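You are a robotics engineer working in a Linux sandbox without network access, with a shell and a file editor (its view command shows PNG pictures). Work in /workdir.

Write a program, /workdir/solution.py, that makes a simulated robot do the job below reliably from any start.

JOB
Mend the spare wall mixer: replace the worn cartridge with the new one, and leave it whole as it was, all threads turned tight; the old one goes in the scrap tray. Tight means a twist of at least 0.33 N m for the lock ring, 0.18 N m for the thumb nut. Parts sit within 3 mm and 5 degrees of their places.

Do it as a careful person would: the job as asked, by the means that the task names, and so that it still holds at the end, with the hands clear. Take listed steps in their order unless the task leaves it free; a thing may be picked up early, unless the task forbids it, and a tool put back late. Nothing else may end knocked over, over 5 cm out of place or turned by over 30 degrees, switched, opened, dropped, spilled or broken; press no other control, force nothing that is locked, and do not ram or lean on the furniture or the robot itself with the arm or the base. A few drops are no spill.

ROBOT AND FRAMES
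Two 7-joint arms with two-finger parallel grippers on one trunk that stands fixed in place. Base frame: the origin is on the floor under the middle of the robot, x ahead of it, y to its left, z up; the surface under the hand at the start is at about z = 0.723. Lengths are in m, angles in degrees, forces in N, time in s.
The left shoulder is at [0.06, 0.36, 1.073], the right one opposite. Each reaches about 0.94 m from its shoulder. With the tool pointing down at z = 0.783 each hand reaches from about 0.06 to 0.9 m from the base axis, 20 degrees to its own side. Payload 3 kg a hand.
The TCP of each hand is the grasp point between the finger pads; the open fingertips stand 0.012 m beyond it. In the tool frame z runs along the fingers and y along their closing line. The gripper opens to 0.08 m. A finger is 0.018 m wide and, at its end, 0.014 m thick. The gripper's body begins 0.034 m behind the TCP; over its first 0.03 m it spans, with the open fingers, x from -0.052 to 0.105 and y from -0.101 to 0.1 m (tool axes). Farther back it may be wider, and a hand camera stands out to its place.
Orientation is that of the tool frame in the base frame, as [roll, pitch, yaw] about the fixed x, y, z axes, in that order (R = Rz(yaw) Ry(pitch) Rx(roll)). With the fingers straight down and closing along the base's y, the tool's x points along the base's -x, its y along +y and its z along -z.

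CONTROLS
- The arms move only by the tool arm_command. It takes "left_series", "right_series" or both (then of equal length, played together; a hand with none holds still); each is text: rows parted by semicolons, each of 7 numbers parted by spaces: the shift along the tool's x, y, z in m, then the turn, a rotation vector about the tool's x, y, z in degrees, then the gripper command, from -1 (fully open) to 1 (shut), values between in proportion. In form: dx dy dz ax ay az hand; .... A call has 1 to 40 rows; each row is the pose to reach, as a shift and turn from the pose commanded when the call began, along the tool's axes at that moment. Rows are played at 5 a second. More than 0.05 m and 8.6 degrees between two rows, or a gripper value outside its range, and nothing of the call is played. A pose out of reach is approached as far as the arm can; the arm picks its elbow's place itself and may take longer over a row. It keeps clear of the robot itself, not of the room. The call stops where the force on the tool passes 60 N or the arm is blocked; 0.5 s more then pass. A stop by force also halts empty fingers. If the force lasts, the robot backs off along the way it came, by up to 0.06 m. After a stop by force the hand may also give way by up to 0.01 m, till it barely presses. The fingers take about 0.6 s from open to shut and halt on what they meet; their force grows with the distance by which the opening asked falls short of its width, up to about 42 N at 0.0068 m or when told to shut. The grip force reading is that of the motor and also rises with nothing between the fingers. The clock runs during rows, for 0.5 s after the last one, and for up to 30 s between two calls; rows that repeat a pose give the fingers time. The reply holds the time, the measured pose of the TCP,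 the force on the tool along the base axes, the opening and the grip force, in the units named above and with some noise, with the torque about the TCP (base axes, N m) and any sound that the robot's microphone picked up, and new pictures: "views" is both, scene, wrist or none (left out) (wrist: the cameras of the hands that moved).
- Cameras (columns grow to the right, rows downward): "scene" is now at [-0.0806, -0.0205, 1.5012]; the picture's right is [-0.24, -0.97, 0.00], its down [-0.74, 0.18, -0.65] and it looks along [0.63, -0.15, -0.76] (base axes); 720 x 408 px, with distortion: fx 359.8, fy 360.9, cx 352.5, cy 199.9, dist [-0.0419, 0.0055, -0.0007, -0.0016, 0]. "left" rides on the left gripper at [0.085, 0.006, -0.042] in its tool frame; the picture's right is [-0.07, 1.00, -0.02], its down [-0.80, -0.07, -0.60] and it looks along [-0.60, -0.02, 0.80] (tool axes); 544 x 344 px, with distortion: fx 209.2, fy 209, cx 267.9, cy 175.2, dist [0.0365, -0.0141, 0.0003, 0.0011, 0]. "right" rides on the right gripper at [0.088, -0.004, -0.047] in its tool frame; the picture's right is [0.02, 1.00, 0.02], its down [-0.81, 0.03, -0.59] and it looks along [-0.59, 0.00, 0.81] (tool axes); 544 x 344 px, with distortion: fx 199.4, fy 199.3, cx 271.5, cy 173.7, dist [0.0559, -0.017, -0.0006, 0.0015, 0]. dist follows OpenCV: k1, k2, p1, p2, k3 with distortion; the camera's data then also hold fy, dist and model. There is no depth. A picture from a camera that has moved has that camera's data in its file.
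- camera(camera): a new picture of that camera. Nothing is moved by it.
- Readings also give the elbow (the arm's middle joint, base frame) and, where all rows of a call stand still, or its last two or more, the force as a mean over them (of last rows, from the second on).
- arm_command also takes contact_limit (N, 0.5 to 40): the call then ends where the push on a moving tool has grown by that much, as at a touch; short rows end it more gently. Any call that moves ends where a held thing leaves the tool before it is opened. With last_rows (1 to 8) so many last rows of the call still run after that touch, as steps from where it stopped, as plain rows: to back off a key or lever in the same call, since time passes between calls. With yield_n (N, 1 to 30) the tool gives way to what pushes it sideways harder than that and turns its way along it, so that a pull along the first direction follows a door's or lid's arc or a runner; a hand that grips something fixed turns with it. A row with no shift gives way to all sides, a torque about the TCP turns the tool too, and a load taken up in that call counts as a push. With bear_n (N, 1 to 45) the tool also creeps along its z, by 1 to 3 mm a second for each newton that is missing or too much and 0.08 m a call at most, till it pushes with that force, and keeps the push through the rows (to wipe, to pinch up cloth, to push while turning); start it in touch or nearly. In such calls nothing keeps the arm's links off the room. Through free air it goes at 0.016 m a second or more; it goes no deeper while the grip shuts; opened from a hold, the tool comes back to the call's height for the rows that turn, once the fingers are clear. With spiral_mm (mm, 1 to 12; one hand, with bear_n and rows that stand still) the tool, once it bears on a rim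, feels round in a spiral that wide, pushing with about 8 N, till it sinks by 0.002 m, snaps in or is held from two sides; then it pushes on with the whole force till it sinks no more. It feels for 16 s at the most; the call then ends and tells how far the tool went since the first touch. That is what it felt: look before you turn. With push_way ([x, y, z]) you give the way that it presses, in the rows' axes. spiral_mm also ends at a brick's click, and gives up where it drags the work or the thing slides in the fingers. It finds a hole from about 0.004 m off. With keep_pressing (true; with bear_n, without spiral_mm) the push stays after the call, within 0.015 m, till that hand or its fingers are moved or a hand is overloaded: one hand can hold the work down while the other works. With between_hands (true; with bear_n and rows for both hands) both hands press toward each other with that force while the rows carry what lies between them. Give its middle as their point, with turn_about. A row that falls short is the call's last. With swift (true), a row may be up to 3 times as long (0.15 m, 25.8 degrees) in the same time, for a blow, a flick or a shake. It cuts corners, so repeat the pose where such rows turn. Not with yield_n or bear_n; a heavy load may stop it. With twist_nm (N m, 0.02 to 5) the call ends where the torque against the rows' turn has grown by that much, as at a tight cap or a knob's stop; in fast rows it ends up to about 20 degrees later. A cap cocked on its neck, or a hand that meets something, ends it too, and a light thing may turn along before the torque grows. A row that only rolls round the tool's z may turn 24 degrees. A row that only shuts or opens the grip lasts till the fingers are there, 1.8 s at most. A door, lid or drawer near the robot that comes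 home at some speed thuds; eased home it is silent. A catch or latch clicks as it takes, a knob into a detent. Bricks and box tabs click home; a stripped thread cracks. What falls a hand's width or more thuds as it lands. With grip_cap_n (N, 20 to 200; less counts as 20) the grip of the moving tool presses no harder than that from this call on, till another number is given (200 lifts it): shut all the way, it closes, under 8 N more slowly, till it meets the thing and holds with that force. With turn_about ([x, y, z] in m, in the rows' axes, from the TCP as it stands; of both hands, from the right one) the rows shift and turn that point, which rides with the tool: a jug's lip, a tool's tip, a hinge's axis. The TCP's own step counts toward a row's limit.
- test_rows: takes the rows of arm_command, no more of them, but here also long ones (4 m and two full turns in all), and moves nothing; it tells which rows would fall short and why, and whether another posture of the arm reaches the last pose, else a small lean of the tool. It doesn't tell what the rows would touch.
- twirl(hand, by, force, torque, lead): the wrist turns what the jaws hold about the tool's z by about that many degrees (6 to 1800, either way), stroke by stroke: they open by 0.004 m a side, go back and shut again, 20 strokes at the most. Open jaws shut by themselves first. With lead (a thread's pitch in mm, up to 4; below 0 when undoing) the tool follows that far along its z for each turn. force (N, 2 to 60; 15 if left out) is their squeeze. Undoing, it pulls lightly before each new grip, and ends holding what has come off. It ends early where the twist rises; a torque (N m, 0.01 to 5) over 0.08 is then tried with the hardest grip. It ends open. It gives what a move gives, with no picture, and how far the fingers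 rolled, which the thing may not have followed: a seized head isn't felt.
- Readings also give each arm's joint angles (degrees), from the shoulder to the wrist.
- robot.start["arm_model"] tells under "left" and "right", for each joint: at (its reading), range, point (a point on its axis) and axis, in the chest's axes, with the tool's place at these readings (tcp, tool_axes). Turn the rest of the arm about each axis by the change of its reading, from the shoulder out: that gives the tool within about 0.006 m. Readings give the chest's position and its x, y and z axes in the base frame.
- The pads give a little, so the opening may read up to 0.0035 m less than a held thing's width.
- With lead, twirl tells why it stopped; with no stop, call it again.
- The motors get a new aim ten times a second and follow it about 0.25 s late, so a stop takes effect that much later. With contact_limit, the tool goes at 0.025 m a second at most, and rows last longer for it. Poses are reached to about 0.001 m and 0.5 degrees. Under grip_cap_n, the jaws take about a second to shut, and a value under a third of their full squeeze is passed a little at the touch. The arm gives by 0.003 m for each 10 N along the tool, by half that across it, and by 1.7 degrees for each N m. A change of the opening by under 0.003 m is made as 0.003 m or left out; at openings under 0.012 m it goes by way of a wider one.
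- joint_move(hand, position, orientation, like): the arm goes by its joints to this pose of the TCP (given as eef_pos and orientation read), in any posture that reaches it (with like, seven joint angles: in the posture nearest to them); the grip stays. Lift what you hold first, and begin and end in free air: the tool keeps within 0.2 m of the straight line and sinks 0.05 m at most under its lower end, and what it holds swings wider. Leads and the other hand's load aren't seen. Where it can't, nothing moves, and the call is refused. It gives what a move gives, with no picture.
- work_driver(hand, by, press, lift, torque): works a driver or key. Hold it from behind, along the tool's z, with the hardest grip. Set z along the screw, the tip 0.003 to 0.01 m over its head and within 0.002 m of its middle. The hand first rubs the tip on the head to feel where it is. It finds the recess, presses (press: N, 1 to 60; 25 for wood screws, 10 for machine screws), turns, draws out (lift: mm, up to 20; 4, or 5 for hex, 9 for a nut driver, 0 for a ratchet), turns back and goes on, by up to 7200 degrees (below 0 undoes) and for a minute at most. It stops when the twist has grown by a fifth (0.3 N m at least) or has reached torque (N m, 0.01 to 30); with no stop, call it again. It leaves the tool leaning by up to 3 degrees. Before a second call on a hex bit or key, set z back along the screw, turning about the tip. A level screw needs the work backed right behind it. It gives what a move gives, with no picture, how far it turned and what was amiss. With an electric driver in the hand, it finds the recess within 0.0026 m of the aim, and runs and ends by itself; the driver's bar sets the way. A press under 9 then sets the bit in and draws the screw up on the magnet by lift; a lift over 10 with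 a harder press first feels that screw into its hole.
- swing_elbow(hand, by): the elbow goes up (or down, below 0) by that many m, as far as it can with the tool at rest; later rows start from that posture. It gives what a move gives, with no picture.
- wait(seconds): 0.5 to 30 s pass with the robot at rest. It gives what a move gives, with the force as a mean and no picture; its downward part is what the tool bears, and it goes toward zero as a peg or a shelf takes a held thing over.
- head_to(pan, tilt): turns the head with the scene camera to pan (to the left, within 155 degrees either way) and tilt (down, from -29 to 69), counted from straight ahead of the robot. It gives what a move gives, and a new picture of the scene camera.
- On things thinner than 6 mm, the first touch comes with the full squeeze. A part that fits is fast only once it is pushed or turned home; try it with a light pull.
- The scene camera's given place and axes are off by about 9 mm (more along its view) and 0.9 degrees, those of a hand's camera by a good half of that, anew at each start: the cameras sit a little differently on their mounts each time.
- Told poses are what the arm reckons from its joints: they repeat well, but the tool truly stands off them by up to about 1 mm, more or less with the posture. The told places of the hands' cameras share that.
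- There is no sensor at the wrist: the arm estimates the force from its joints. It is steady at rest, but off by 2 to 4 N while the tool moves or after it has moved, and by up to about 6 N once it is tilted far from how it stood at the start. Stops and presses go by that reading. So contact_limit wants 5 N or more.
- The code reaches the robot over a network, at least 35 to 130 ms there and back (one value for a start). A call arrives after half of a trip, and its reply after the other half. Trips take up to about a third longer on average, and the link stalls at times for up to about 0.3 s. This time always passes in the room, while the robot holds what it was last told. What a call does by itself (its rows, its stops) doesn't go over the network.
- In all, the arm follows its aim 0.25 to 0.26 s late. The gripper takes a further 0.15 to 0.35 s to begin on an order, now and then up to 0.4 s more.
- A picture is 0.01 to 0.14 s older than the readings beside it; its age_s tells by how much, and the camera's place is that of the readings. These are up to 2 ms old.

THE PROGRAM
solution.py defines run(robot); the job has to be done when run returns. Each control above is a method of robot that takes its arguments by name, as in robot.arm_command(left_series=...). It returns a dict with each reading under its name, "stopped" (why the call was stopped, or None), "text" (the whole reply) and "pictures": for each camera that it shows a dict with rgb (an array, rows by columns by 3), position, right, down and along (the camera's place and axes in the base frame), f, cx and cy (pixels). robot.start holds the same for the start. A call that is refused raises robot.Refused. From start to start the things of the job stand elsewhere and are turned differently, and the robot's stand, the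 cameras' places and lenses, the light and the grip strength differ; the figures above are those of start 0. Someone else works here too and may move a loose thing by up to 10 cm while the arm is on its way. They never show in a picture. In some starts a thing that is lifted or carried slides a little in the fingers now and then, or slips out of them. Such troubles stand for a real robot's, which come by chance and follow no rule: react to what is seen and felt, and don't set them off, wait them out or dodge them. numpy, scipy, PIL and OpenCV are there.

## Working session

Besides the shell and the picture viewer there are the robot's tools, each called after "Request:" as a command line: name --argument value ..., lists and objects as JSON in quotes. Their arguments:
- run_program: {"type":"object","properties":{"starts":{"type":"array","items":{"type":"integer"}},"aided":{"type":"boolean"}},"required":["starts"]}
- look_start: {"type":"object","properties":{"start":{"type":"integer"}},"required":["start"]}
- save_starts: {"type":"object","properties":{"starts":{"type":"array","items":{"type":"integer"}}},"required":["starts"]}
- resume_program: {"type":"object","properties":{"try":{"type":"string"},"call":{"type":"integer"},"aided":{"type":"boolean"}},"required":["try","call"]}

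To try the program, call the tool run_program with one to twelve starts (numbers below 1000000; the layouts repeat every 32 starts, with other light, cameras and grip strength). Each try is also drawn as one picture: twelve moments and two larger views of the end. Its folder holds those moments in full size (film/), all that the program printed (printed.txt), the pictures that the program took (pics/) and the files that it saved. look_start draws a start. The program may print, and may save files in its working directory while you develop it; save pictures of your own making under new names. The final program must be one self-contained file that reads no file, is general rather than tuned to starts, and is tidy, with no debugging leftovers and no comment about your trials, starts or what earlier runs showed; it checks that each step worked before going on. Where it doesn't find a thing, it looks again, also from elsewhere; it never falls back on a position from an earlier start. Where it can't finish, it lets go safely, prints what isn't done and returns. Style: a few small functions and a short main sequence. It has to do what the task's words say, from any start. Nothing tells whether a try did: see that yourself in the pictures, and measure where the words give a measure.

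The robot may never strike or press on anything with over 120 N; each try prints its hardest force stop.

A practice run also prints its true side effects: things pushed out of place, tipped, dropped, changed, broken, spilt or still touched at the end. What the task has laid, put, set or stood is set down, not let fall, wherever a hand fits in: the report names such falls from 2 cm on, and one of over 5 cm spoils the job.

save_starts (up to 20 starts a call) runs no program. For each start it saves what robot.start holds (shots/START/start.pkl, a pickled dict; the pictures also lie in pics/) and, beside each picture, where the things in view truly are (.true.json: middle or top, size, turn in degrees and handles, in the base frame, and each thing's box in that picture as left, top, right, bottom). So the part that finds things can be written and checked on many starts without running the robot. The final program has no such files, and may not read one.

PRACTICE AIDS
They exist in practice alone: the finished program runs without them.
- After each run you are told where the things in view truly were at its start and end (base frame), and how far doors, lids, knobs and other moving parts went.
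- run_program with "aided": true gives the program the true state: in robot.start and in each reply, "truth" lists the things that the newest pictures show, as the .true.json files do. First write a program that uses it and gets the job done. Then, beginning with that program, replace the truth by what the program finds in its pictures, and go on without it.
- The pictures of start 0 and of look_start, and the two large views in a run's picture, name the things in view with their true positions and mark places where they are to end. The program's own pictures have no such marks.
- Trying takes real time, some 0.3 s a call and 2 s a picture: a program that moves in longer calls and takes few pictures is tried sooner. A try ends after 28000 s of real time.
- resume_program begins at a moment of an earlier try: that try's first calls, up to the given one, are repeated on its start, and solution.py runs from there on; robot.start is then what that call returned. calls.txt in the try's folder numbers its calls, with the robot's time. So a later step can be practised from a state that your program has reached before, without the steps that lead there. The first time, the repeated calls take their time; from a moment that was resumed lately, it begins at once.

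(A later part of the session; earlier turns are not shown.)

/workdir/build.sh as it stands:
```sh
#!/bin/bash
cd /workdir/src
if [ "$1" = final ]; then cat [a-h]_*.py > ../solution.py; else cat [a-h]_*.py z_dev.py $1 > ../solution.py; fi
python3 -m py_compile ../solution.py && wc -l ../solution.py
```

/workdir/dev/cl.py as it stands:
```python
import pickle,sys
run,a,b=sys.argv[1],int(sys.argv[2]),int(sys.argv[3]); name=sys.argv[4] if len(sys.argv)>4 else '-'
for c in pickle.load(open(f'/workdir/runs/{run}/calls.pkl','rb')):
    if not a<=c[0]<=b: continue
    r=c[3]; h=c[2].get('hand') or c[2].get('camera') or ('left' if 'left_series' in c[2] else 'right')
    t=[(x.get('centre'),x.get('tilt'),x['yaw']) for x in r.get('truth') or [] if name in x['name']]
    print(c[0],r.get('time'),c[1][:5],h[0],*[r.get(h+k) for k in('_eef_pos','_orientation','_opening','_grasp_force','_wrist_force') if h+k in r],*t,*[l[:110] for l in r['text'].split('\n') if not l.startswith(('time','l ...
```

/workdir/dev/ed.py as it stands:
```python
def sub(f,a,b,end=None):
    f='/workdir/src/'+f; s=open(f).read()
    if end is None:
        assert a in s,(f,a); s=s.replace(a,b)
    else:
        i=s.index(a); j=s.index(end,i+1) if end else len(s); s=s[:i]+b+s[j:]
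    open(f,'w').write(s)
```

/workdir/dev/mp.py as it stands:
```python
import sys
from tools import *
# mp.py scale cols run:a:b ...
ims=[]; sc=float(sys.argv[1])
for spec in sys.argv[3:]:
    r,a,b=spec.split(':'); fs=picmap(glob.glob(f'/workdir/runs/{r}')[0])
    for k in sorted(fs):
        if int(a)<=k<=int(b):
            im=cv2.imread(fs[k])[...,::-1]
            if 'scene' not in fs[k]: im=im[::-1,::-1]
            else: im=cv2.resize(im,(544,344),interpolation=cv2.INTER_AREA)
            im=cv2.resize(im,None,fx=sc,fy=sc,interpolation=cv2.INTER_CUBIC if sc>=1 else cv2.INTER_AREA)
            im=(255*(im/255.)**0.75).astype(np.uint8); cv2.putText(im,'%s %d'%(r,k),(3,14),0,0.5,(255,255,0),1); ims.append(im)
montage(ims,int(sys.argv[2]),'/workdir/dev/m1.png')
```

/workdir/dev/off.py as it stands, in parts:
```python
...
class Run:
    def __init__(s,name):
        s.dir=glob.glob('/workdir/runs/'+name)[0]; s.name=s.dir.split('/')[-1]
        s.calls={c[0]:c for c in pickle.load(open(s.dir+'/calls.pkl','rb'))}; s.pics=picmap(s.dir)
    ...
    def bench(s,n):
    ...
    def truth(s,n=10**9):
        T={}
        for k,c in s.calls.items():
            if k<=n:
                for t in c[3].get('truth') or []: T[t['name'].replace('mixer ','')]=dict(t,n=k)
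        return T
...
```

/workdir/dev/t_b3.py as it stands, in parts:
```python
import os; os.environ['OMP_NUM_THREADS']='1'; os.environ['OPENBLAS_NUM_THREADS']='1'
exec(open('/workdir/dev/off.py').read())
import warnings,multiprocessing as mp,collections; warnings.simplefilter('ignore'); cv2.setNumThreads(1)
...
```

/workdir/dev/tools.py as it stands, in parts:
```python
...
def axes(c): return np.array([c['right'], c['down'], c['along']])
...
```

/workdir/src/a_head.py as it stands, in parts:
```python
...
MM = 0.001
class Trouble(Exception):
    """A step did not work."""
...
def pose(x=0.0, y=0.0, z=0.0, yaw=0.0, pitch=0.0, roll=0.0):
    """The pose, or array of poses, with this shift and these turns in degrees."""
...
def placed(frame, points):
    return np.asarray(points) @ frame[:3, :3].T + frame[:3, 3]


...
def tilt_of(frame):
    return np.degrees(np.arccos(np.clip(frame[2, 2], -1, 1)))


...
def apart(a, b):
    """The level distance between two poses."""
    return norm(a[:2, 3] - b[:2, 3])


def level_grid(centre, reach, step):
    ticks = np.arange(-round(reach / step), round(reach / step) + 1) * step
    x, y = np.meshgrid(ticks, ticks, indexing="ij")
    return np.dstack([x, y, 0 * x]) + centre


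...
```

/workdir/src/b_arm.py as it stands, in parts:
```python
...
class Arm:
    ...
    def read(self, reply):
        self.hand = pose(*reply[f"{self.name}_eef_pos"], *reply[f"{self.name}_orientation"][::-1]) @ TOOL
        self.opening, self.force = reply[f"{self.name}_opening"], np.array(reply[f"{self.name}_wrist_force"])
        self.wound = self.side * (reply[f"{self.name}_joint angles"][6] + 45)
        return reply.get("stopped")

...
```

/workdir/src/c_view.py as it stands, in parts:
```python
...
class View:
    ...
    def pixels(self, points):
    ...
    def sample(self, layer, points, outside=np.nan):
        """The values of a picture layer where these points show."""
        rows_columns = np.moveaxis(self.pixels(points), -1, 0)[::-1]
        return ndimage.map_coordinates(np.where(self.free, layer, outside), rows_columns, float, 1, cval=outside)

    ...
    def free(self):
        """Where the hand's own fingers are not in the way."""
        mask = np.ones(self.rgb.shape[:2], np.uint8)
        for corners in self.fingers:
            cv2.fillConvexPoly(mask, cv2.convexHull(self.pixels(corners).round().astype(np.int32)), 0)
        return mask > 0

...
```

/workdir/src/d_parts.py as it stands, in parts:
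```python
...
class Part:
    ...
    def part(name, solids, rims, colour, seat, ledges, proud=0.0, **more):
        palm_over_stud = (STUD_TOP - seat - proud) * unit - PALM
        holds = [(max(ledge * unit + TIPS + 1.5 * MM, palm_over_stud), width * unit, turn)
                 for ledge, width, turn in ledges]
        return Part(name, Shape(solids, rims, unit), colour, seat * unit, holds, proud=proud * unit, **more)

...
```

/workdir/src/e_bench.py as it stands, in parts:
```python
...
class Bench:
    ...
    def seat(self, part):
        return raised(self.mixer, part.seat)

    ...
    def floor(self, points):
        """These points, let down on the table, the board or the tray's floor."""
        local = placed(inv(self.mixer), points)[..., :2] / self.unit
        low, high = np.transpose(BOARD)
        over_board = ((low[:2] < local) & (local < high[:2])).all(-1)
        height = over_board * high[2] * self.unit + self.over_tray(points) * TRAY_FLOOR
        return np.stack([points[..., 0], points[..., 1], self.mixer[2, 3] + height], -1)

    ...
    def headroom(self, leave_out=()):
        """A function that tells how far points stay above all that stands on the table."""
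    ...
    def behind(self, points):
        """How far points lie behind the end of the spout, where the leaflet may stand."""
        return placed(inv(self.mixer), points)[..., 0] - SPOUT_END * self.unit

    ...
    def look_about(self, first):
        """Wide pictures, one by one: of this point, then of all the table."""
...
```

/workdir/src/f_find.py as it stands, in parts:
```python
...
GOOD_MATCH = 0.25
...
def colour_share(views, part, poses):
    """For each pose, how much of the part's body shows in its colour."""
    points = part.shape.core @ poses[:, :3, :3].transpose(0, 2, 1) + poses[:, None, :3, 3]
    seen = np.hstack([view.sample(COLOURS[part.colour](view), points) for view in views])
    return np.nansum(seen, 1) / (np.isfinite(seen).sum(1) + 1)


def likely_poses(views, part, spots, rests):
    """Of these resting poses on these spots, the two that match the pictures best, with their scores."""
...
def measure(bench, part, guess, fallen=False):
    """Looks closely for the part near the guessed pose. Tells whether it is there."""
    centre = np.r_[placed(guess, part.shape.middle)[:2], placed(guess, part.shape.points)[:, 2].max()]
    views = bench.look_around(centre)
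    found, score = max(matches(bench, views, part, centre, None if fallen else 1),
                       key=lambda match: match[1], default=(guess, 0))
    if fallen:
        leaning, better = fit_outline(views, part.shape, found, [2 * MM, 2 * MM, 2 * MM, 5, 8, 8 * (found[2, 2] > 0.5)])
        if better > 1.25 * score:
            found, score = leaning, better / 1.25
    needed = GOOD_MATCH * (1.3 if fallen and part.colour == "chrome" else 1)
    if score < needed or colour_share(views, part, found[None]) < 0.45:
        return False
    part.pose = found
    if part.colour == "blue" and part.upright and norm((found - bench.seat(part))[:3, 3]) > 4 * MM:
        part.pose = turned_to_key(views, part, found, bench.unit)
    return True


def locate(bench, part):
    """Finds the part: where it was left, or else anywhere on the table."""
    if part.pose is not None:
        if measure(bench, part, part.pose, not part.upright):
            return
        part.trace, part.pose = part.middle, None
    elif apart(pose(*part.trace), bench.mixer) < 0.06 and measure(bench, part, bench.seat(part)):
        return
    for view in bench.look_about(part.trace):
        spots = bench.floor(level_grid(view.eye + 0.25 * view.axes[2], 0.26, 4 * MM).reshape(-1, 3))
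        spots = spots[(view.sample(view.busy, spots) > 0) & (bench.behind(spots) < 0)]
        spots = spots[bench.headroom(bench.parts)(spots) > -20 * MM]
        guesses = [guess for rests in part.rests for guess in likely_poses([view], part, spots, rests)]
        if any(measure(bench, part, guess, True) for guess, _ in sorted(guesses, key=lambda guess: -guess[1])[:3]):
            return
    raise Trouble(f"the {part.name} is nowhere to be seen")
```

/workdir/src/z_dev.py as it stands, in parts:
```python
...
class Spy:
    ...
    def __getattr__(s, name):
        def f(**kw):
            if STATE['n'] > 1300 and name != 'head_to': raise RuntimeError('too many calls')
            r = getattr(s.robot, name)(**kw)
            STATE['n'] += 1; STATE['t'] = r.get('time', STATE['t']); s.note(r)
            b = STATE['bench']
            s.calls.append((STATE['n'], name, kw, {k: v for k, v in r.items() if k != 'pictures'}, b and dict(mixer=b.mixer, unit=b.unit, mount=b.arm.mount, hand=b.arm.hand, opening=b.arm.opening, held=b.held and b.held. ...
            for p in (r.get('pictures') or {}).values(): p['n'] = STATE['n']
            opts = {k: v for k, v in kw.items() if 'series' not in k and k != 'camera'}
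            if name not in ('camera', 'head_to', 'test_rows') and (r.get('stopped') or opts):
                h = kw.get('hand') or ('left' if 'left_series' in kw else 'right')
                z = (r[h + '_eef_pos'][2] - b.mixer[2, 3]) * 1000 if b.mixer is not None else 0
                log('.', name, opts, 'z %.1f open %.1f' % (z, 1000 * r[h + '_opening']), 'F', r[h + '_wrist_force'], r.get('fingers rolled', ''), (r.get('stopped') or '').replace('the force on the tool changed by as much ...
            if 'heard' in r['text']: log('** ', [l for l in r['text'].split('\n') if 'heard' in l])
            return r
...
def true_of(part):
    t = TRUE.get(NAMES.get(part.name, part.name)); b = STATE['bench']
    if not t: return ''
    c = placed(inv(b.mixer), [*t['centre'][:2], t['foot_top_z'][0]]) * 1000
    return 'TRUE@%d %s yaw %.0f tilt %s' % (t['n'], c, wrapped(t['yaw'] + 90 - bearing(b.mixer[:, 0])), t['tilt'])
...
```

```bash
cd /workdir/dev && python3 - <<'EOF'
from ed import sub
sub('f_find.py','''    needed = GOOD_MATCH * (1.3 if fallen and part.colour == "chrome" else 1)
    if score < needed or colour_share(views, part, found[None]) < 0.45:
''','''    doubt = (1.3 if part.colour == "chrome" else 1) if fallen else 0.8
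    if score < doubt * GOOD_MATCH or colour_share(views, part, found[None])[0] < 0.55:
''')
sub('f_find.py','def locate','''def sightings(bench, view, part):
    """The three likeliest poses of the part on the table, from one wide picture."""
    spots = bench.floor(level_grid(view.eye + 0.25 * view.axes[2], 0.26, 4 * MM).reshape(-1, 3))
    vacant = (bench.headroom(bench.parts)(spots) > -20 * MM) & (bench.behind(spots) < 0)
    spots = spots[vacant & (view.sample(view.busy, spots) > 0)]
    guesses = [guess for rests in part.rests for guess in likely_poses([view], part, spots, rests)]
    return [guess for guess, _ in sorted(guesses, key=lambda guess: -guess[1])[:3]]


def locate(bench, part):
    """Finds the part: where it was left, or else anywhere on the table."""
    if part.pose is not None:
        if measure(bench, part, part.pose, not part.upright):
            return
        part.trace, part.pose = part.middle, None
    elif apart(pose(*part.trace), bench.mixer) < 0.06 and measure(bench, part, bench.seat(part)):
        return
    for view in bench.look_about(part.trace):
        if any(measure(bench, part, guess, True) for guess in sightings(bench, view, part)):
            return
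    raise Trouble(f"the {part.name} is nowhere to be seen")


''','')
EOF
cat > t_wide.py <<'EOF'
import os; os.environ['OMP_NUM_THREADS']='1'; os.environ['OPENBLAS_NUM_THREADS']='1'
exec(open('/workdir/dev/off.py').read())
import warnings,re,multiprocessing as mp,collections; warnings.simplefilter('ignore'); cv2.setNumThreads(1)
def one(name):
    R=Run(name); out=[]; cnt=collections.Counter()
    for n in sorted(R.pics):
        c=R.calls.get(n)
        if not c or c[1]!='camera' or not c[4]['poses']: continue
        b=c[4]
        if abs(b['hand'][2,3]-b['mixer'][2,3]-0.22)>0.004 or abs(tilt_of(b['hand'])-15)>2: continue
        B=R.bench(n); v=R.view(n); T=R.truth(n)
        for p in B.parts:
            t=T.get(p.name)
            if not t or t['n']!=n or t['foot_top_z'][0]-B.mixer[2,3]>0.03: continue
            ctr=np.array(t['centre']); px=v.pixels(ctr)
            if abs(ctr-(v.eye+0.25*v.axes[2]))[:2].max()>0.23 or not(25<px[0]<520 and 25<px[1]<320) or not v.free[int(px[1]),int(px[0])] or cnt[p.name]>2: continue
            cnt[p.name]+=1; t0=time.process_time()
            g=sightings(B,v,p); d=[norm((placed(x,p.shape.points).max(0)+placed(x,p.shape.points).min(0))[:2]/2-ctr[:2])<0.018 for x in g]
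            out.append((p.name,name,n,d.index(True) if any(d) else -1,time.process_time()-t0,float(v.sample(v.busy,ctr[None])[0])))
    return out
names=[d.split('/')[-1] for pat in sys.argv[1:] for d in sorted(glob.glob('/workdir/runs/'+pat))]
with mp.Pool(2) as p: out=sum(p.map(one,names,1),[])
for pn in sorted({o[0] for o in out}):
    v=[o for o in out if o[0]==pn]
    print(pn,collections.Counter(o[3] for o in v),'max t %.0f'%max(o[4] for o in v),[(o[1],o[2],o[5]) for o in v if o[3]<0])
EOF
time python3 t_wide.py '02[2346]*'
```

```text
Still running in the background as job /tmp/bash_jobs.1000/709e3d3f68ee (pid 5861).
```

```bash
cat /tmp/bash_jobs.1000/709e3d3f68ee/stdout /tmp/bash_jobs.1000/709e3d3f68ee/stderr
```

```text
cover sleeve Counter({0: 11, 1: 1}) max t 9 []
lever Counter({0: 20, -1: 3, 1: 2, 2: 1}) max t 91 [('022_start0', 447, 1.0), ('022_start30', 259, 1.0), ('026_start2', 186, 1.0)]
lock ring Counter({0: 14}) max t 2 []
new cartridge Counter({0: 65}) max t 1 []
thumb nut Counter({0: 20}) max t 1 []
worn cartridge Counter({0: 24, 1: 3, -1: 2, 2: 1}) max t 4 [('022_start0', 337, 1.0), ('022_start0', 371, 1.0)]

real	13m32.099s
user	25m32.881s
sys	0m19.986s
```

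```bash
cd /workdir && sed -i 's/> 1300 and/> 1000 and/' src/z_dev.py && ./build.sh
```

```text
1278 ../solution.py
```

Request:
run_program --starts '[4,5,6,9,10,12,21,25,27,28,29,31]' --aided true

```text
start 4: the program ran to its end; ended at 1237 s after 547 calls; force stops 0; side effects: none; picture: runs/027_start4/film.png
truly, at the start (base frame, m): new cartridge middle [0.544, -0.114, 0.764], turned -6.0 degrees; cover sleeve middle [0.66, 0.028, 0.818], turned -101.0 degrees; mixer lever middle [0.624, 0.036, 0.848], turned -101.0 degrees; thumb nut middle [0.66, 0.028, 0.868], turned -101.0 degrees; scrap top [0.678, -0.175, 0.728], turned 2.0 degrees; scrap tray middle [0.678, -0.175, 0.738], turned 2.0 degrees
truly, at the end (base frame, m): cover sleeve middle [0.66, 0.028, 0.818], turned -101.0 degrees; mixer lever middle [0.624, 0.037, 0.848], turned -103.0 degrees; thumb nut middle [0.66, 0.028, 0.868], turned 71.0 degrees; worn cartridge middle [0.671, -0.174, 0.768], turned -102.0 degrees; scrap top [0.678, -0.175, 0.728], turned 2.0 degrees
The mixer is mended, and the worn cartridge is in the scrap tray.
calls 547 time 1237.4 cpu 42

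start 5: the program ran to its end; ended at 1279 s after 543 calls; force stops 0; side effects: none; picture: runs/027_start5/film.png
truly, at the start (base frame, m): new cartridge middle [0.611, 0.115, 0.756], turned -5.0 degrees; cover sleeve middle [0.656, 0.275, 0.811], turned -86.0 degrees; mixer lever middle [0.619, 0.272, 0.841], turned -86.0 degrees; thumb nut middle [0.656, 0.275, 0.861], turned -86.0 degrees; scrap top [0.663, -0.051, 0.72], turned -68.0 degrees; scrap tray middle [0.663, -0.051, 0.729], turned -68.0 degrees
truly, at the end (base frame, m): cover sleeve middle [0.657, 0.275, 0.811], turned -86.0 degrees; mixer lever middle [0.62, 0.273, 0.841], turned -88.0 degrees; thumb nut middle [0.656, 0.275, 0.861], turned -179.0 degrees; worn cartridge middle [0.659, -0.053, 0.76], turned -83.0 degrees; scrap top [0.663, -0.051, 0.72], turned -68.0 degrees
The mixer is mended, and the worn cartridge is in the scrap tray.
calls 543 time 1278.6 cpu 41

start 6: the program ran to its end; ended at 1167 s after 556 calls; force stops 0; side effects: none; picture: runs/027_start6/film.png
truly, at the start (base frame, m): new cartridge middle [0.531, -0.08, 0.764], turned -36.0 degrees; cover sleeve middle [0.651, 0.119, 0.819], turned -85.0 degrees; mixer lever middle [0.614, 0.116, 0.849], turned -85.0 degrees; thumb nut middle [0.651, 0.119, 0.87], turned 78.0 degrees; scrap top [0.728, -0.156, 0.728], turned 176.0 degrees; scrap tray middle [0.728, -0.156, 0.737], turned 176.0 degrees
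truly, at the end (base frame, m): new cartridge middle [0.531, 0.023, 0.738], turned 163.0 degrees; cover sleeve middle [0.629, 0.354, 0.742], turned -85.0 degrees; mixer lever middle [0.459, 0.262, 0.735], turned -85.0 degrees; lock ring middle [0.496, 0.045, 0.738], turned 177.0 degrees; thumb nut middle [0.487, 0.159, 0.734], turned -136.0 degrees; worn cartridge middle [0.72, -0.156, 0.768], turned -93.0 degrees; scrap top [0.728, -0.156, 0.728], turned 176.0 degrees
Setback: the part slipped out of the fingers.
Setback: the part slipped out of the fingers.
Setback: there is no way to take the new cartridge and put it down.
Setback: there is no way to take the new cartridge and put it down.
Setback: there is no way to take the new cartridge and put it down.
Setback: there is no way to take the new cartridge and put it down.
Setback: there is no way to take the new cartridge and put it down.
Setback: there is no way to take the new cartridge and put it down.
Setback: there is no way to take the new cartridge and put it down.
Setback: there is no way to take the new cartridge and put it down.
Setback: there is no way to take the new cartridge and put it down.
Setback: there is no way to take the new cartridge and put it down.
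The mixer is not mended: there is no way to take the new cartridge and put it down.
The thumb nut is not in its place.
The lever is not in its place.
The cover sleeve is not in its place.
The lock ring is not in its place.
The new cartridge is not in its place.
calls 556 time 1166.5 cpu 68

start 9: the program ran to its end; ended at 1296 s after 572 calls; force stops 0; side effects: none; picture: runs/027_start9/film.png
truly, at the start (base frame, m): new cartridge middle [0.554, 0.141, 0.757], turned 0.0 degrees; cover sleeve middle [0.725, 0.175, 0.807], turned -92.0 degrees; mixer lever middle [0.691, 0.176, 0.834], turned -92.0 degrees; thumb nut middle [0.725, 0.175, 0.854], turned -160.0 degrees; scrap top [0.708, -0.158, 0.724], turned -88.0 degrees; scrap tray middle [0.708, -0.158, 0.734], turned -88.0 degrees
truly, at the end (base frame, m): cover sleeve middle [0.725, 0.174, 0.807], turned -92.0 degrees; mixer lever middle [0.691, 0.176, 0.835], turned -93.0 degrees; thumb nut middle [0.725, 0.175, 0.853], turned -62.0 degrees; worn cartridge middle [0.701, -0.16, 0.761], turned -102.0 degrees; scrap top [0.708, -0.158, 0.724], turned -88.0 degrees
Setback: the part slipped out of the fingers.
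The mixer is mended, and the worn cartridge is in the scrap tray.
calls 572 time 1295.8 cpu 87

start 10: the program ran to its end; ended at 1197 s after 523 calls; force stops 0; side effects: none; picture: runs/027_start10/film.png
truly, at the start (base frame, m): new cartridge middle [0.546, 0.136, 0.761], turned -23.0 degrees; cover sleeve middle [0.643, 0.295, 0.817], turned -82.0 degrees; mixer lever middle [0.605, 0.289, 0.847], turned -82.0 degrees; thumb nut middle [0.643, 0.295, 0.868], turned -82.0 degrees; scrap top [0.709, -0.051, 0.723], turned -68.0 degrees
truly, at the end (base frame, m): cover sleeve middle [0.644, 0.295, 0.817], turned -82.0 degrees; mixer lever middle [0.606, 0.288, 0.847], turned -81.0 degrees; thumb nut middle [0.643, 0.295, 0.868], turned -34.0 degrees; worn cartridge middle [0.706, -0.053, 0.765], turned -82.0 degrees; scrap top [0.709, -0.051, 0.723], turned -68.0 degrees
Setback: the part slipped out of the fingers.
The mixer is mended, and the worn cartridge is in the scrap tray.
calls 523 time 1197.3 cpu 92

start 12: the program ran to its end; ended at 1237 s after 543 calls; force stops 0; side effects: none; picture: runs/027_start12/film.png
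truly, at the start (base frame, m): new cartridge middle [0.491, 0.239, 0.75], turned 11.0 degrees; cover sleeve middle [0.669, 0.349, 0.805], turned -76.0 degrees; mixer lever middle [0.633, 0.34, 0.834], turned -76.0 degrees; thumb nut middle [0.669, 0.349, 0.854], turned -76.0 degrees; scrap top [0.736, 0.099, 0.714], turned -74.0 degrees; scrap tray middle [0.736, 0.099, 0.724], turned -74.0 degrees
truly, at the end (base frame, m): cover sleeve middle [0.67, 0.349, 0.804], turned -76.0 degrees; mixer lever middle [0.634, 0.341, 0.834], turned -78.0 degrees; thumb nut middle [0.669, 0.349, 0.854], turned 33.0 degrees; worn cartridge middle [0.732, 0.097, 0.754], turned -74.0 degrees; scrap top [0.737, 0.098, 0.714], turned -74.0 degrees
The mixer is mended, and the worn cartridge is in the scrap tray.
calls 543 time 1237.3 cpu 42

start 21: the program ran to its end; ended at 1351 s after 590 calls; force stops 0; side effects: none; picture: runs/027_start21/film.png
truly, at the start (base frame, m): new cartridge middle [0.709, -0.032, 0.755], turned 44.0 degrees; cover sleeve middle [0.708, 0.144, 0.812], turned -83.0 degrees; mixer lever middle [0.67, 0.14, 0.842], turned -83.0 degrees; thumb nut middle [0.708, 0.144, 0.863], turned -83.0 degrees; scrap top [0.739, -0.19, 0.718], turned -102.0 degrees; scrap tray middle [0.739, -0.19, 0.728], turned -102.0 degrees
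truly, at the end (base frame, m): cover sleeve middle [0.707, 0.143, 0.811], turned -83.0 degrees; mixer lever middle [0.671, 0.14, 0.842], turned -84.0 degrees; thumb nut middle [0.708, 0.144, 0.863], turned 83.0 degrees; worn cartridge middle [0.73, -0.189, 0.759], turned -86.0 degrees; scrap top [0.739, -0.19, 0.718], turned -102.0 degrees
The mixer is mended, and the worn cartridge is in the scrap tray.
calls 590 time 1351.1 cpu 45

start 25: the program ran to its end; ended at 1078 s after 506 calls; force stops 0; side effects: none; picture: runs/027_start25/film.png
truly, at the start (base frame, m): new cartridge middle [0.626, -0.218, 0.747], turned -156.0 degrees; cover sleeve middle [0.651, -0.023, 0.795], turned -101.0 degrees; mixer lever middle [0.618, -0.016, 0.822], turned -101.0 degrees; thumb nut middle [0.651, -0.023, 0.841], turned 99.0 degrees; scrap top [0.499, -0.191, 0.715], turned -177.0 degrees; scrap tray middle [0.499, -0.191, 0.724], turned -177.0 degrees; leaflet middle [0.906, -0.191, 0.848], turned -103.0 degrees
truly, at the end (base frame, m): new cartridge middle [0.65, -0.022, 0.806], turned -100.0 degrees; cover sleeve middle [0.651, -0.022, 0.795], turned -102.0 degrees; mixer lever middle [0.619, -0.016, 0.822], turned -101.0 degrees; thumb nut middle [0.651, -0.023, 0.84], turned -67.0 degrees; worn cartridge middle [0.496, -0.192, 0.751], turned -101.0 degrees; scrap top [0.499, -0.191, 0.715], turned -177.0 degrees
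The mixer is mended, and the worn cartridge is in the scrap tray.
calls 506 time 1077.6 cpu 34

start 27: the program ran to its end; ended at 1640 s after 611 calls; force stops 0; side effects: none; picture: runs/027_start27/film.png
truly, at the start (base frame, m): new cartridge middle [0.588, 0.01, 0.757], turned -158.0 degrees; cover sleeve middle [0.71, 0.145, 0.813], turned -96.0 degrees; mixer lever middle [0.672, 0.149, 0.843], turned -96.0 degrees; thumb nut middle [0.71, 0.145, 0.866], turned 107.0 degrees; scrap top [0.743, -0.103, 0.72], turned 169.0 degrees; scrap tray middle [0.743, -0.103, 0.729], turned 169.0 degrees
truly, at the end (base frame, m): cover sleeve middle [0.71, 0.144, 0.813], turned -96.0 degrees; mixer lever middle [0.673, 0.148, 0.844], turned -96.0 degrees; thumb nut middle [0.71, 0.145, 0.865], turned 89.0 degrees; worn cartridge middle [0.736, -0.103, 0.761], turned -102.0 degrees; scrap top [0.743, -0.103, 0.72], turned 169.0 degrees
Setback: the lock ring does not run down its thread and turn tight.
The mixer is mended, and the worn cartridge is in the scrap tray.
calls 611 time 1639.8 cpu 41

start 28: the program ran to its end; ended at 1369 s after 576 calls; force stops 0; side effects: none; picture: runs/027_start28/film.png
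truly, at the start (base frame, m): new cartridge middle [0.774, -0.18, 0.749], turned 163.0 degrees; cover sleeve middle [0.696, 0.009, 0.8], turned -96.0 degrees; mixer lever middle [0.661, 0.012, 0.827], turned -96.0 degrees; thumb nut middle [0.696, 0.009, 0.849], turned 1.0 degrees; scrap top [0.651, -0.323, 0.715], turned -99.0 degrees; scrap tray middle [0.651, -0.323, 0.725], turned -99.0 degrees
truly, at the end (base frame, m): cover sleeve middle [0.697, 0.008, 0.8], turned -96.0 degrees; mixer lever middle [0.662, 0.013, 0.828], turned -97.0 degrees; thumb nut middle [0.696, 0.009, 0.848], turned -44.0 degrees; worn cartridge middle [0.645, -0.326, 0.753], turned -98.0 degrees; scrap top [0.651, -0.323, 0.715], turned -99.0 degrees
The mixer is mended, and the worn cartridge is in the scrap tray.
calls 576 time 1368.6 cpu 97

start 29: the program ran to its end; ended at 1351 s after 554 calls; force stops 0; side effects: none; picture: runs/027_start29/film.png
truly, at the start (base frame, m): new cartridge middle [0.564, 0.012, 0.765], turned -147.0 degrees; cover sleeve middle [0.715, 0.097, 0.815], turned -94.0 degrees; mixer lever middle [0.681, 0.099, 0.841], turned -94.0 degrees; thumb nut middle [0.715, 0.097, 0.862], turned -30.0 degrees; scrap top [0.707, -0.245, 0.732], turned -86.0 degrees; scrap tray middle [0.707, -0.245, 0.742], turned -86.0 degrees
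truly, at the end (base frame, m): cover sleeve middle [0.715, 0.098, 0.815], turned -94.0 degrees; mixer lever middle [0.681, 0.1, 0.843], turned -96.0 degrees; thumb nut middle [0.715, 0.097, 0.861], turned 32.0 degrees; worn cartridge middle [0.701, -0.246, 0.769], turned -101.0 degrees; scrap top [0.707, -0.245, 0.732], turned -86.0 degrees
The mixer is mended, and the worn cartridge is in the scrap tray.
calls 554 time 1351.2 cpu 38

start 31: the program ran to its end; ended at 1189 s after 559 calls; force stops 0; side effects: none; picture: runs/027_start31/film.png
truly, at the start (base frame, m): new cartridge middle [0.747, -0.013, 0.756], turned -103.0 degrees; cover sleeve middle [0.662, 0.155, 0.807], turned -93.0 degrees; mixer lever middle [0.626, 0.157, 0.833], turned -93.0 degrees; thumb nut middle [0.662, 0.155, 0.855], turned 36.0 degrees; scrap top [0.634, -0.156, 0.722], turned -75.0 degrees; scrap tray middle [0.634, -0.156, 0.732], turned -75.0 degrees
truly, at the end (base frame, m): cover sleeve middle [0.661, 0.156, 0.807], turned -92.0 degrees; mixer lever middle [0.627, 0.157, 0.834], turned -94.0 degrees; thumb nut middle [0.662, 0.155, 0.853], turned -64.0 degrees; worn cartridge middle [0.63, -0.158, 0.76], turned -90.0 degrees; scrap top [0.634, -0.156, 0.722], turned -75.0 degrees
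Setback: the part slipped out of the fingers.
The mixer is mended, and the worn cartridge is in the scrap tray.
calls 559 time 1188.9 cpu 44
```

```bash
cd /workdir; W=170 dev/lg 027_start6 | grep -v "FIT\|spot_tray" | uniq -f2 | grep -B16 -m1 "no way to take"; echo; W=190 dev/lg 027_start27 | grep -v "spot_tray" | grep -B22 -A32 -m1 "does not run down" | sed "s/{'force': 40, 'by': 240, 'lead': 1.5, 'torque': 0.5}//" | grep -v "FIT.*x3"; cd dev; python3 mp.py 0.85 3 027_start6:290:297
```

```text
 290 699.5 choose_grip -> left [-136.3 -186. 60.4 47.1 0. 0. ] w 8.8 
 295 710.9 . {10} z 59.6 open 28.5 F [-0.9, 0.2, 2.5] 
 299 714.5 grasp -> opening 8.9 
 299 714.5 insert new cartridge
 300 719.5 !! insert the part slipped out of the fingers
 300 719.5 !! fit the part slipped out of the fingers
 302 721.5 . {6} z 142.7 open 14.1 F [-0.7, 0.7, 0.2] 
 306 726.8 fit new cartridge
 310 732.8 . {12} z 71.1 open 79.9 F [0.2, 1.3, 2.2] 
 316 744.2 . {12} z 71.1 open 79.9 F [-0.7, 2.3, 2.6] 
 321 752.6 . {12} z 70.6 open 79.9 F [-1.2, 1.4, 3.1] 
 323 753.4 measure -> MEASURED new cartridge [-115.8 -47.2 13.5 -111.4 90. 0. ] tilt 90 TRUE@323 [-128. -85.1 -3.9] yaw -112 tilt 90 
 323 753.4 tip_over new cartridge
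 323 753.4 choose_grip -> None 
 323 753.4 park new cartridge
 323 753.4 choose_grip -> None 
 323 753.4 !! park there is no way to take the new cartridge and put it down

 306 700.4 measure -> MEASURED new cartridge [0.4 -1.3 70.1 -1.9 0.1 -0.6] tilt 1 TRUE@306 [-1.5 0.2 69. ] yaw -0 tilt 0 
 306 700.4 fit lock ring
 308 708.6 . {12} z 70.0 open 79.8 F [-0.1, -1.8, 1.5] 
 315 719.0 measure -> MEASURED lock ring [-240.7 140.4 -0.3 5.8 0. 0. ] tilt 0 TRUE@315 [-240.8 139.8 -0. ] yaw 1 tilt 0 
 315 719.0 choose_grip -> left [-240.7 140.4 30.9 -0. 0. 0. ] w 47.0 
 318 721.2 FIT lock ring x1 0.76 at [-240.4 140.4 -0.3 -0. 0. 0. ] tilt 0 TRUE@318 [-240.8 139.8 -0. ] yaw 1 tilt 0 
 320 724.8 . {10} z 30.9 open 66.8 F [0.0, -0.7, 1.3] 
 324 728.9 grasp -> opening 46.5 
 324 728.9 insert lock ring
 327 738.4 fit_mixer -> True [710.56, 144.25, 715.35, -5.79] s 1.137 mount [-2.7 -3.6 0.4 -1.7 7.8 -2.1] 
 327 738.4 FIT lock ring x1 0.70 at [-1. 1.1 168.9 0.5 0.5 -0. ] tilt 1 TRUE@327 [-0.6 0.7 168.7] yaw 2 tilt 0 
 331 749.2 . {7} z 121.0 open 46.5 F [1.3, 0.3, -0.5] TOUCH
 333 751.9 . {6} z 117.8 open 56.4 F [1.5, -0.2, -0.5] TOUCH
 336 754.5 push 117.8 3,-1,2 | 117.9 -2,1,8 | 117.9 2,0,-2
 339 774.9 . twirl  z 118.5 open 70.5 F [1.8, -2.5, 0.7] 240.0 
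 343 797.8 . twirl  z 119.0 open 70.2 F [-0.6, -0.6, 0.2] 240.0 
 347 820.7 . twirl  z 118.6 open 71.2 F [1.2, -0.1, 0.4] 240.0 
 351 844.1 . twirl  z 118.5 open 71.2 F [1.1, -0.8, 0.0] 240.0 
 355 867.1 . twirl  z 118.8 open 71.0 F [1.0, -1.0, 0.4] 240.0 
 357 891.4 . twirl  z 123.7 open 70.7 F [0.7, -0.3, -0.1] 31.0 it turns too hard, or the strokes slip, at about 0.34 N m
 357 891.4 !! fit the lock ring does not run down its thread and turn tight
 359 893.2 . {6} z 122.2 open 79.8 F [0.9, 0.3, 0.2] 
 363 899.0 fit lock ring
 370 911.7 measure -> MEASURED lock ring [-0.9 0.3 82. 0. 1. 0.2] tilt 1 TRUE@370 [-0.6 0.7 82.7] yaw -156 tilt 0 
 370 911.7 choose_grip -> left [0. 0. 119.3 -0. 0. 0. ] w 47.0 
 376 919.2 . {10} z 119.4 open 67.1 F [0.7, -0.4, 1.0] 
 380 923.6 grasp -> opening 47.3 
 381 925.2 . {10} z 119.1 open 47.3 F [-0.4, 0.5, -1.1] TOUCH
 383 955.2 . twirl {'force': 40, 'by': -360, 'torque': 0.9} z 120.4 open 71.0 F [-0.5, -2.0, 0.9] -360.0 
 387 960.2 . {10} z 119.4 open 47.1 F [0.3, -2.0, -1.6] TOUCH
 389 1013.7 . twirl {'force': 40, 'by': -720, 'torque': 0.9} z 123.3 open 71.0 F [0.8, -0.4, -0.6] -720.0 
 394 1020.1 . {10} z 118.5 open 47.1 F [0.8, -1.1, -0.8] TOUCH
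 396 1051.4 . twirl {'force': 40, 'by': -360, 'torque': 0.9} z 118.7 open 71.0 F [-0.2, 0.3, -1.1] -360.0 
 399 1055.4 . {10} z 125.1 open 46.8 F [1.1, -0.6, -3.0] 
 400 1059.4 . {25} z 189.9 open 46.8 F [-0.7, -0.9, -2.1] 
 400 1059.4 insert lock ring
 402 1060.2 fit_mixer -> True [710.51, 143.87, 715.89, -5.79] s 1.137 mount [-2.7 -3.6 0.4 -1.7 7.8 -2.1] 
 402 1060.2 FIT lock ring x1 0.66 at [-0.7 1.2 169.3 -0.1 1.2 0.1] tilt 1 TRUE@402 [0.4 1.2 169.1] yaw -152 tilt 1 
 405 1070.0 . {7} z 118.4 open 46.8 F [2.0, -1.2, -0.2] TOUCH
 407 1072.4 . {6} z 117.2 open 56.7 F [0.8, 0.3, 2.0] TOUCH
 410 1075.0 push 117.2 -0,1,6 | 117.1 0,1,10 | 117.2 1,-0,2
 414 1097.5 . twirl  z 117.8 open 70.7 F [-0.4, -1.1, -1.9] 240.0 
 418 1121.2 . twirl  z 117.2 open 70.7 F [-1.6, 0.7, -1.4] 240.0 
 422 1144.4 . twirl  z 118.0 open 70.5 F [-0.1, 0.0, -1.0] 240.0 
 424 1165.9 . twirl  z 118.1 open 70.5 F [-0.4, -0.1, -0.5] 240.0 
 428 1189.3 . twirl  z 117.5 open 70.5 F [-0.7, 0.3, -0.3] 240.0 
 432 1207.4 . twirl  z 118.4 open 70.5 F [-1.0, 0.3, -1.8] 41.0 the twist at the wrist rose to the torque asked for
 434 1209.7 . {6} z 117.2 open 80.1 F [-1.0, 0.8, 0.5] 
 445 1227.5 measure -> MEASURED lock ring [-0.7 1.3 81.5 -0. 0.7 0.6] tilt 1 TRUE@445 [-0.6 1.1 82.1] yaw 46 tilt 0 
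 445 1227.5 fit cover sleeve
 447 1234.0 . {12} z 76.2 open 80.1 F [0.5, -0.6, 0.9] 
```

```bash
cd /workdir && python3 dev/cl.py 027_start6 299 303 new | cut -c1-200; for s in 6 9 10 31; do echo == $s; W=150 dev/lg 027_start$s | grep -v "FIT\|spot_tray\|{12}" | grep -B4 -A5 -m1 slipped; done; cd dev; python3 mp.py 0.85 3 027_start6:311:323
```

```text
299 714.5 arm_c l [0.5326, -0.0792, 0.7856] [-179.9, 0.1, -127.6] 0.0089 64.9 [-0.6, 1.2, 1.7] ([0.532, -0.081, 0.765], 1, -39.0)
300 719.5 arm_c l [0.6147, 0.0605, 0.8698] [-179.6, 0.1, -160.7] 0.0041 64.9 [-0.1, 1.6, -0.9] ([0.601, 0.053, 0.823], 19, -60.0)
301 720.7 arm_c l [0.6148, 0.0606, 0.8697] [-179.6, 0.1, -160.7] 0.0141 0.1 [-0.3, 1.7, -0.6] ([0.529, 0.019, 0.74], 94, 172.0)
302 721.5 arm_c l [0.6147, 0.0605, 0.8676] [-179.7, 0.1, -160.7] 0.0141 0.1 [-0.7, 0.7, 0.2] ([0.531, 0.023, 0.738], 90, 163.0)
303 722.5 arm_c l [0.6147, 0.0605, 0.8677] [-179.7, 0.1, -160.7] 0.0241 0.0 [-0.6, 0.6, 0.1] ([0.531, 0.023, 0.738], 90, 163.0)
== 6
 170 450.2 . {10} z 114.2 open 46.2 F [-0.3, 1.1, 1.3] TOUCH
 172 509.0 . twirl {'force': 40, 'by': -720, 'torque': 0.9} z 116.1 open 70.3 F [-1.5, 1.4, -0.2] -720.0 
 177 514.5 . {10} z 120.5 open 46.2 F [-2.6, 1.9, -0.8] 
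 178 517.2 . {25} z 163.7 open 36.3 F [-0.5, 1.5, -1.3] the held thing left the tool; 
 178 517.2 !! park the part slipped out of the fingers
 178 517.2 !! take_off the part slipped out of the fingers
 180 519.4 . {6} z 162.0 open 46.2 F [-0.7, 1.5, 0.8] 
 184 525.4 take_off lock ring
 191 537.1 measure -> MEASURED lock ring [-0.2 0.5 85.8 0. 0.6 0.8] tilt 1 TRUE@191 [0.4 -0.7 86.1] yaw -98 tilt 0 
 191 537.1 park lock ring
== 9
 434 917.8 . {10} z 16.1 open 46.6 F [0.5, 0.0, -2.2] 
 438 921.4 grasp -> opening 25.0 
 438 921.4 insert lever
 439 926.2 . {} z 116.5 open 0.0 F [-0.6, 2.9, -2.3] the held thing left the tool; 
 439 926.2 !! insert the part slipped out of the fingers
 439 926.2 !! fit the part slipped out of the fingers
 441 928.1 . {6} z 114.4 open 10.0 F [-0.7, 3.2, -2.1] 
 445 933.3 fit lever
 456 981.1 measure -> MEASURED lever [-87.1 200.1 -0.4 100.5 0. 0. ] tilt 0 TRUE@456 [-80.6 166.3 0.4] yaw 100 tilt 0 (13s)
 456 981.1 choose_grip -> left [-87.1 200.1 16.1 100.5 0. 0. ] w 26.2 
== 10
 382 861.8 . {10} z 16.6 open 48.8 F [-0.8, 0.8, 3.0] 
 386 865.8 grasp -> opening 29.0 
 386 865.8 insert lever
 387 868.9 . {} z 63.4 open 0.0 F [-3.6, -0.6, 2.2] the held thing left the tool; 
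 387 868.9 !! insert the part slipped out of the fingers
 387 868.9 !! fit the part slipped out of the fingers
 389 870.8 . {6} z 61.8 open 9.9 F [-2.6, 0.3, 2.1] 
 393 876.2 fit lever
 405 925.2 measure -> MEASURED lever [-98.1 110.3 -0.7 1.6 0. 0. ] tilt 0 TRUE@405 [-137.2 108.8 -0.2] yaw 2 tilt 0 (15s)
 405 925.2 choose_grip -> left [-98.1 110.3 16.2 1.6 0. 0. ] w 29.2 
== 31
 374 802.7 . {10} z 31.7 open 71.0 F [-3.4, -1.4, 4.0] 
 378 806.7 grasp -> opening 50.2 
 378 806.7 insert cover sleeve
 379 808.7 . {} z 48.8 open 6.7 F [-0.2, 0.2, -0.4] the held thing left the tool; 
 379 808.7 !! insert the part slipped out of the fingers
 379 808.7 !! fit the part slipped out of the fingers
 381 810.6 . {6} z 46.1 open 17.0 F [-1.6, -0.4, 1.0] 
 385 815.7 fit cover sleeve
 396 835.4 measure -> MEASURED cover sleeve [1.4 210.7 -0.5 2.9 0. 0. ] tilt 0 TRUE@396 [1.5 210.7 0. ] yaw 1 tilt 0 
 396 835.4 choose_grip -> left [1.4 210.7 31.9 -0. 0. 0. ] w 51.0 
```

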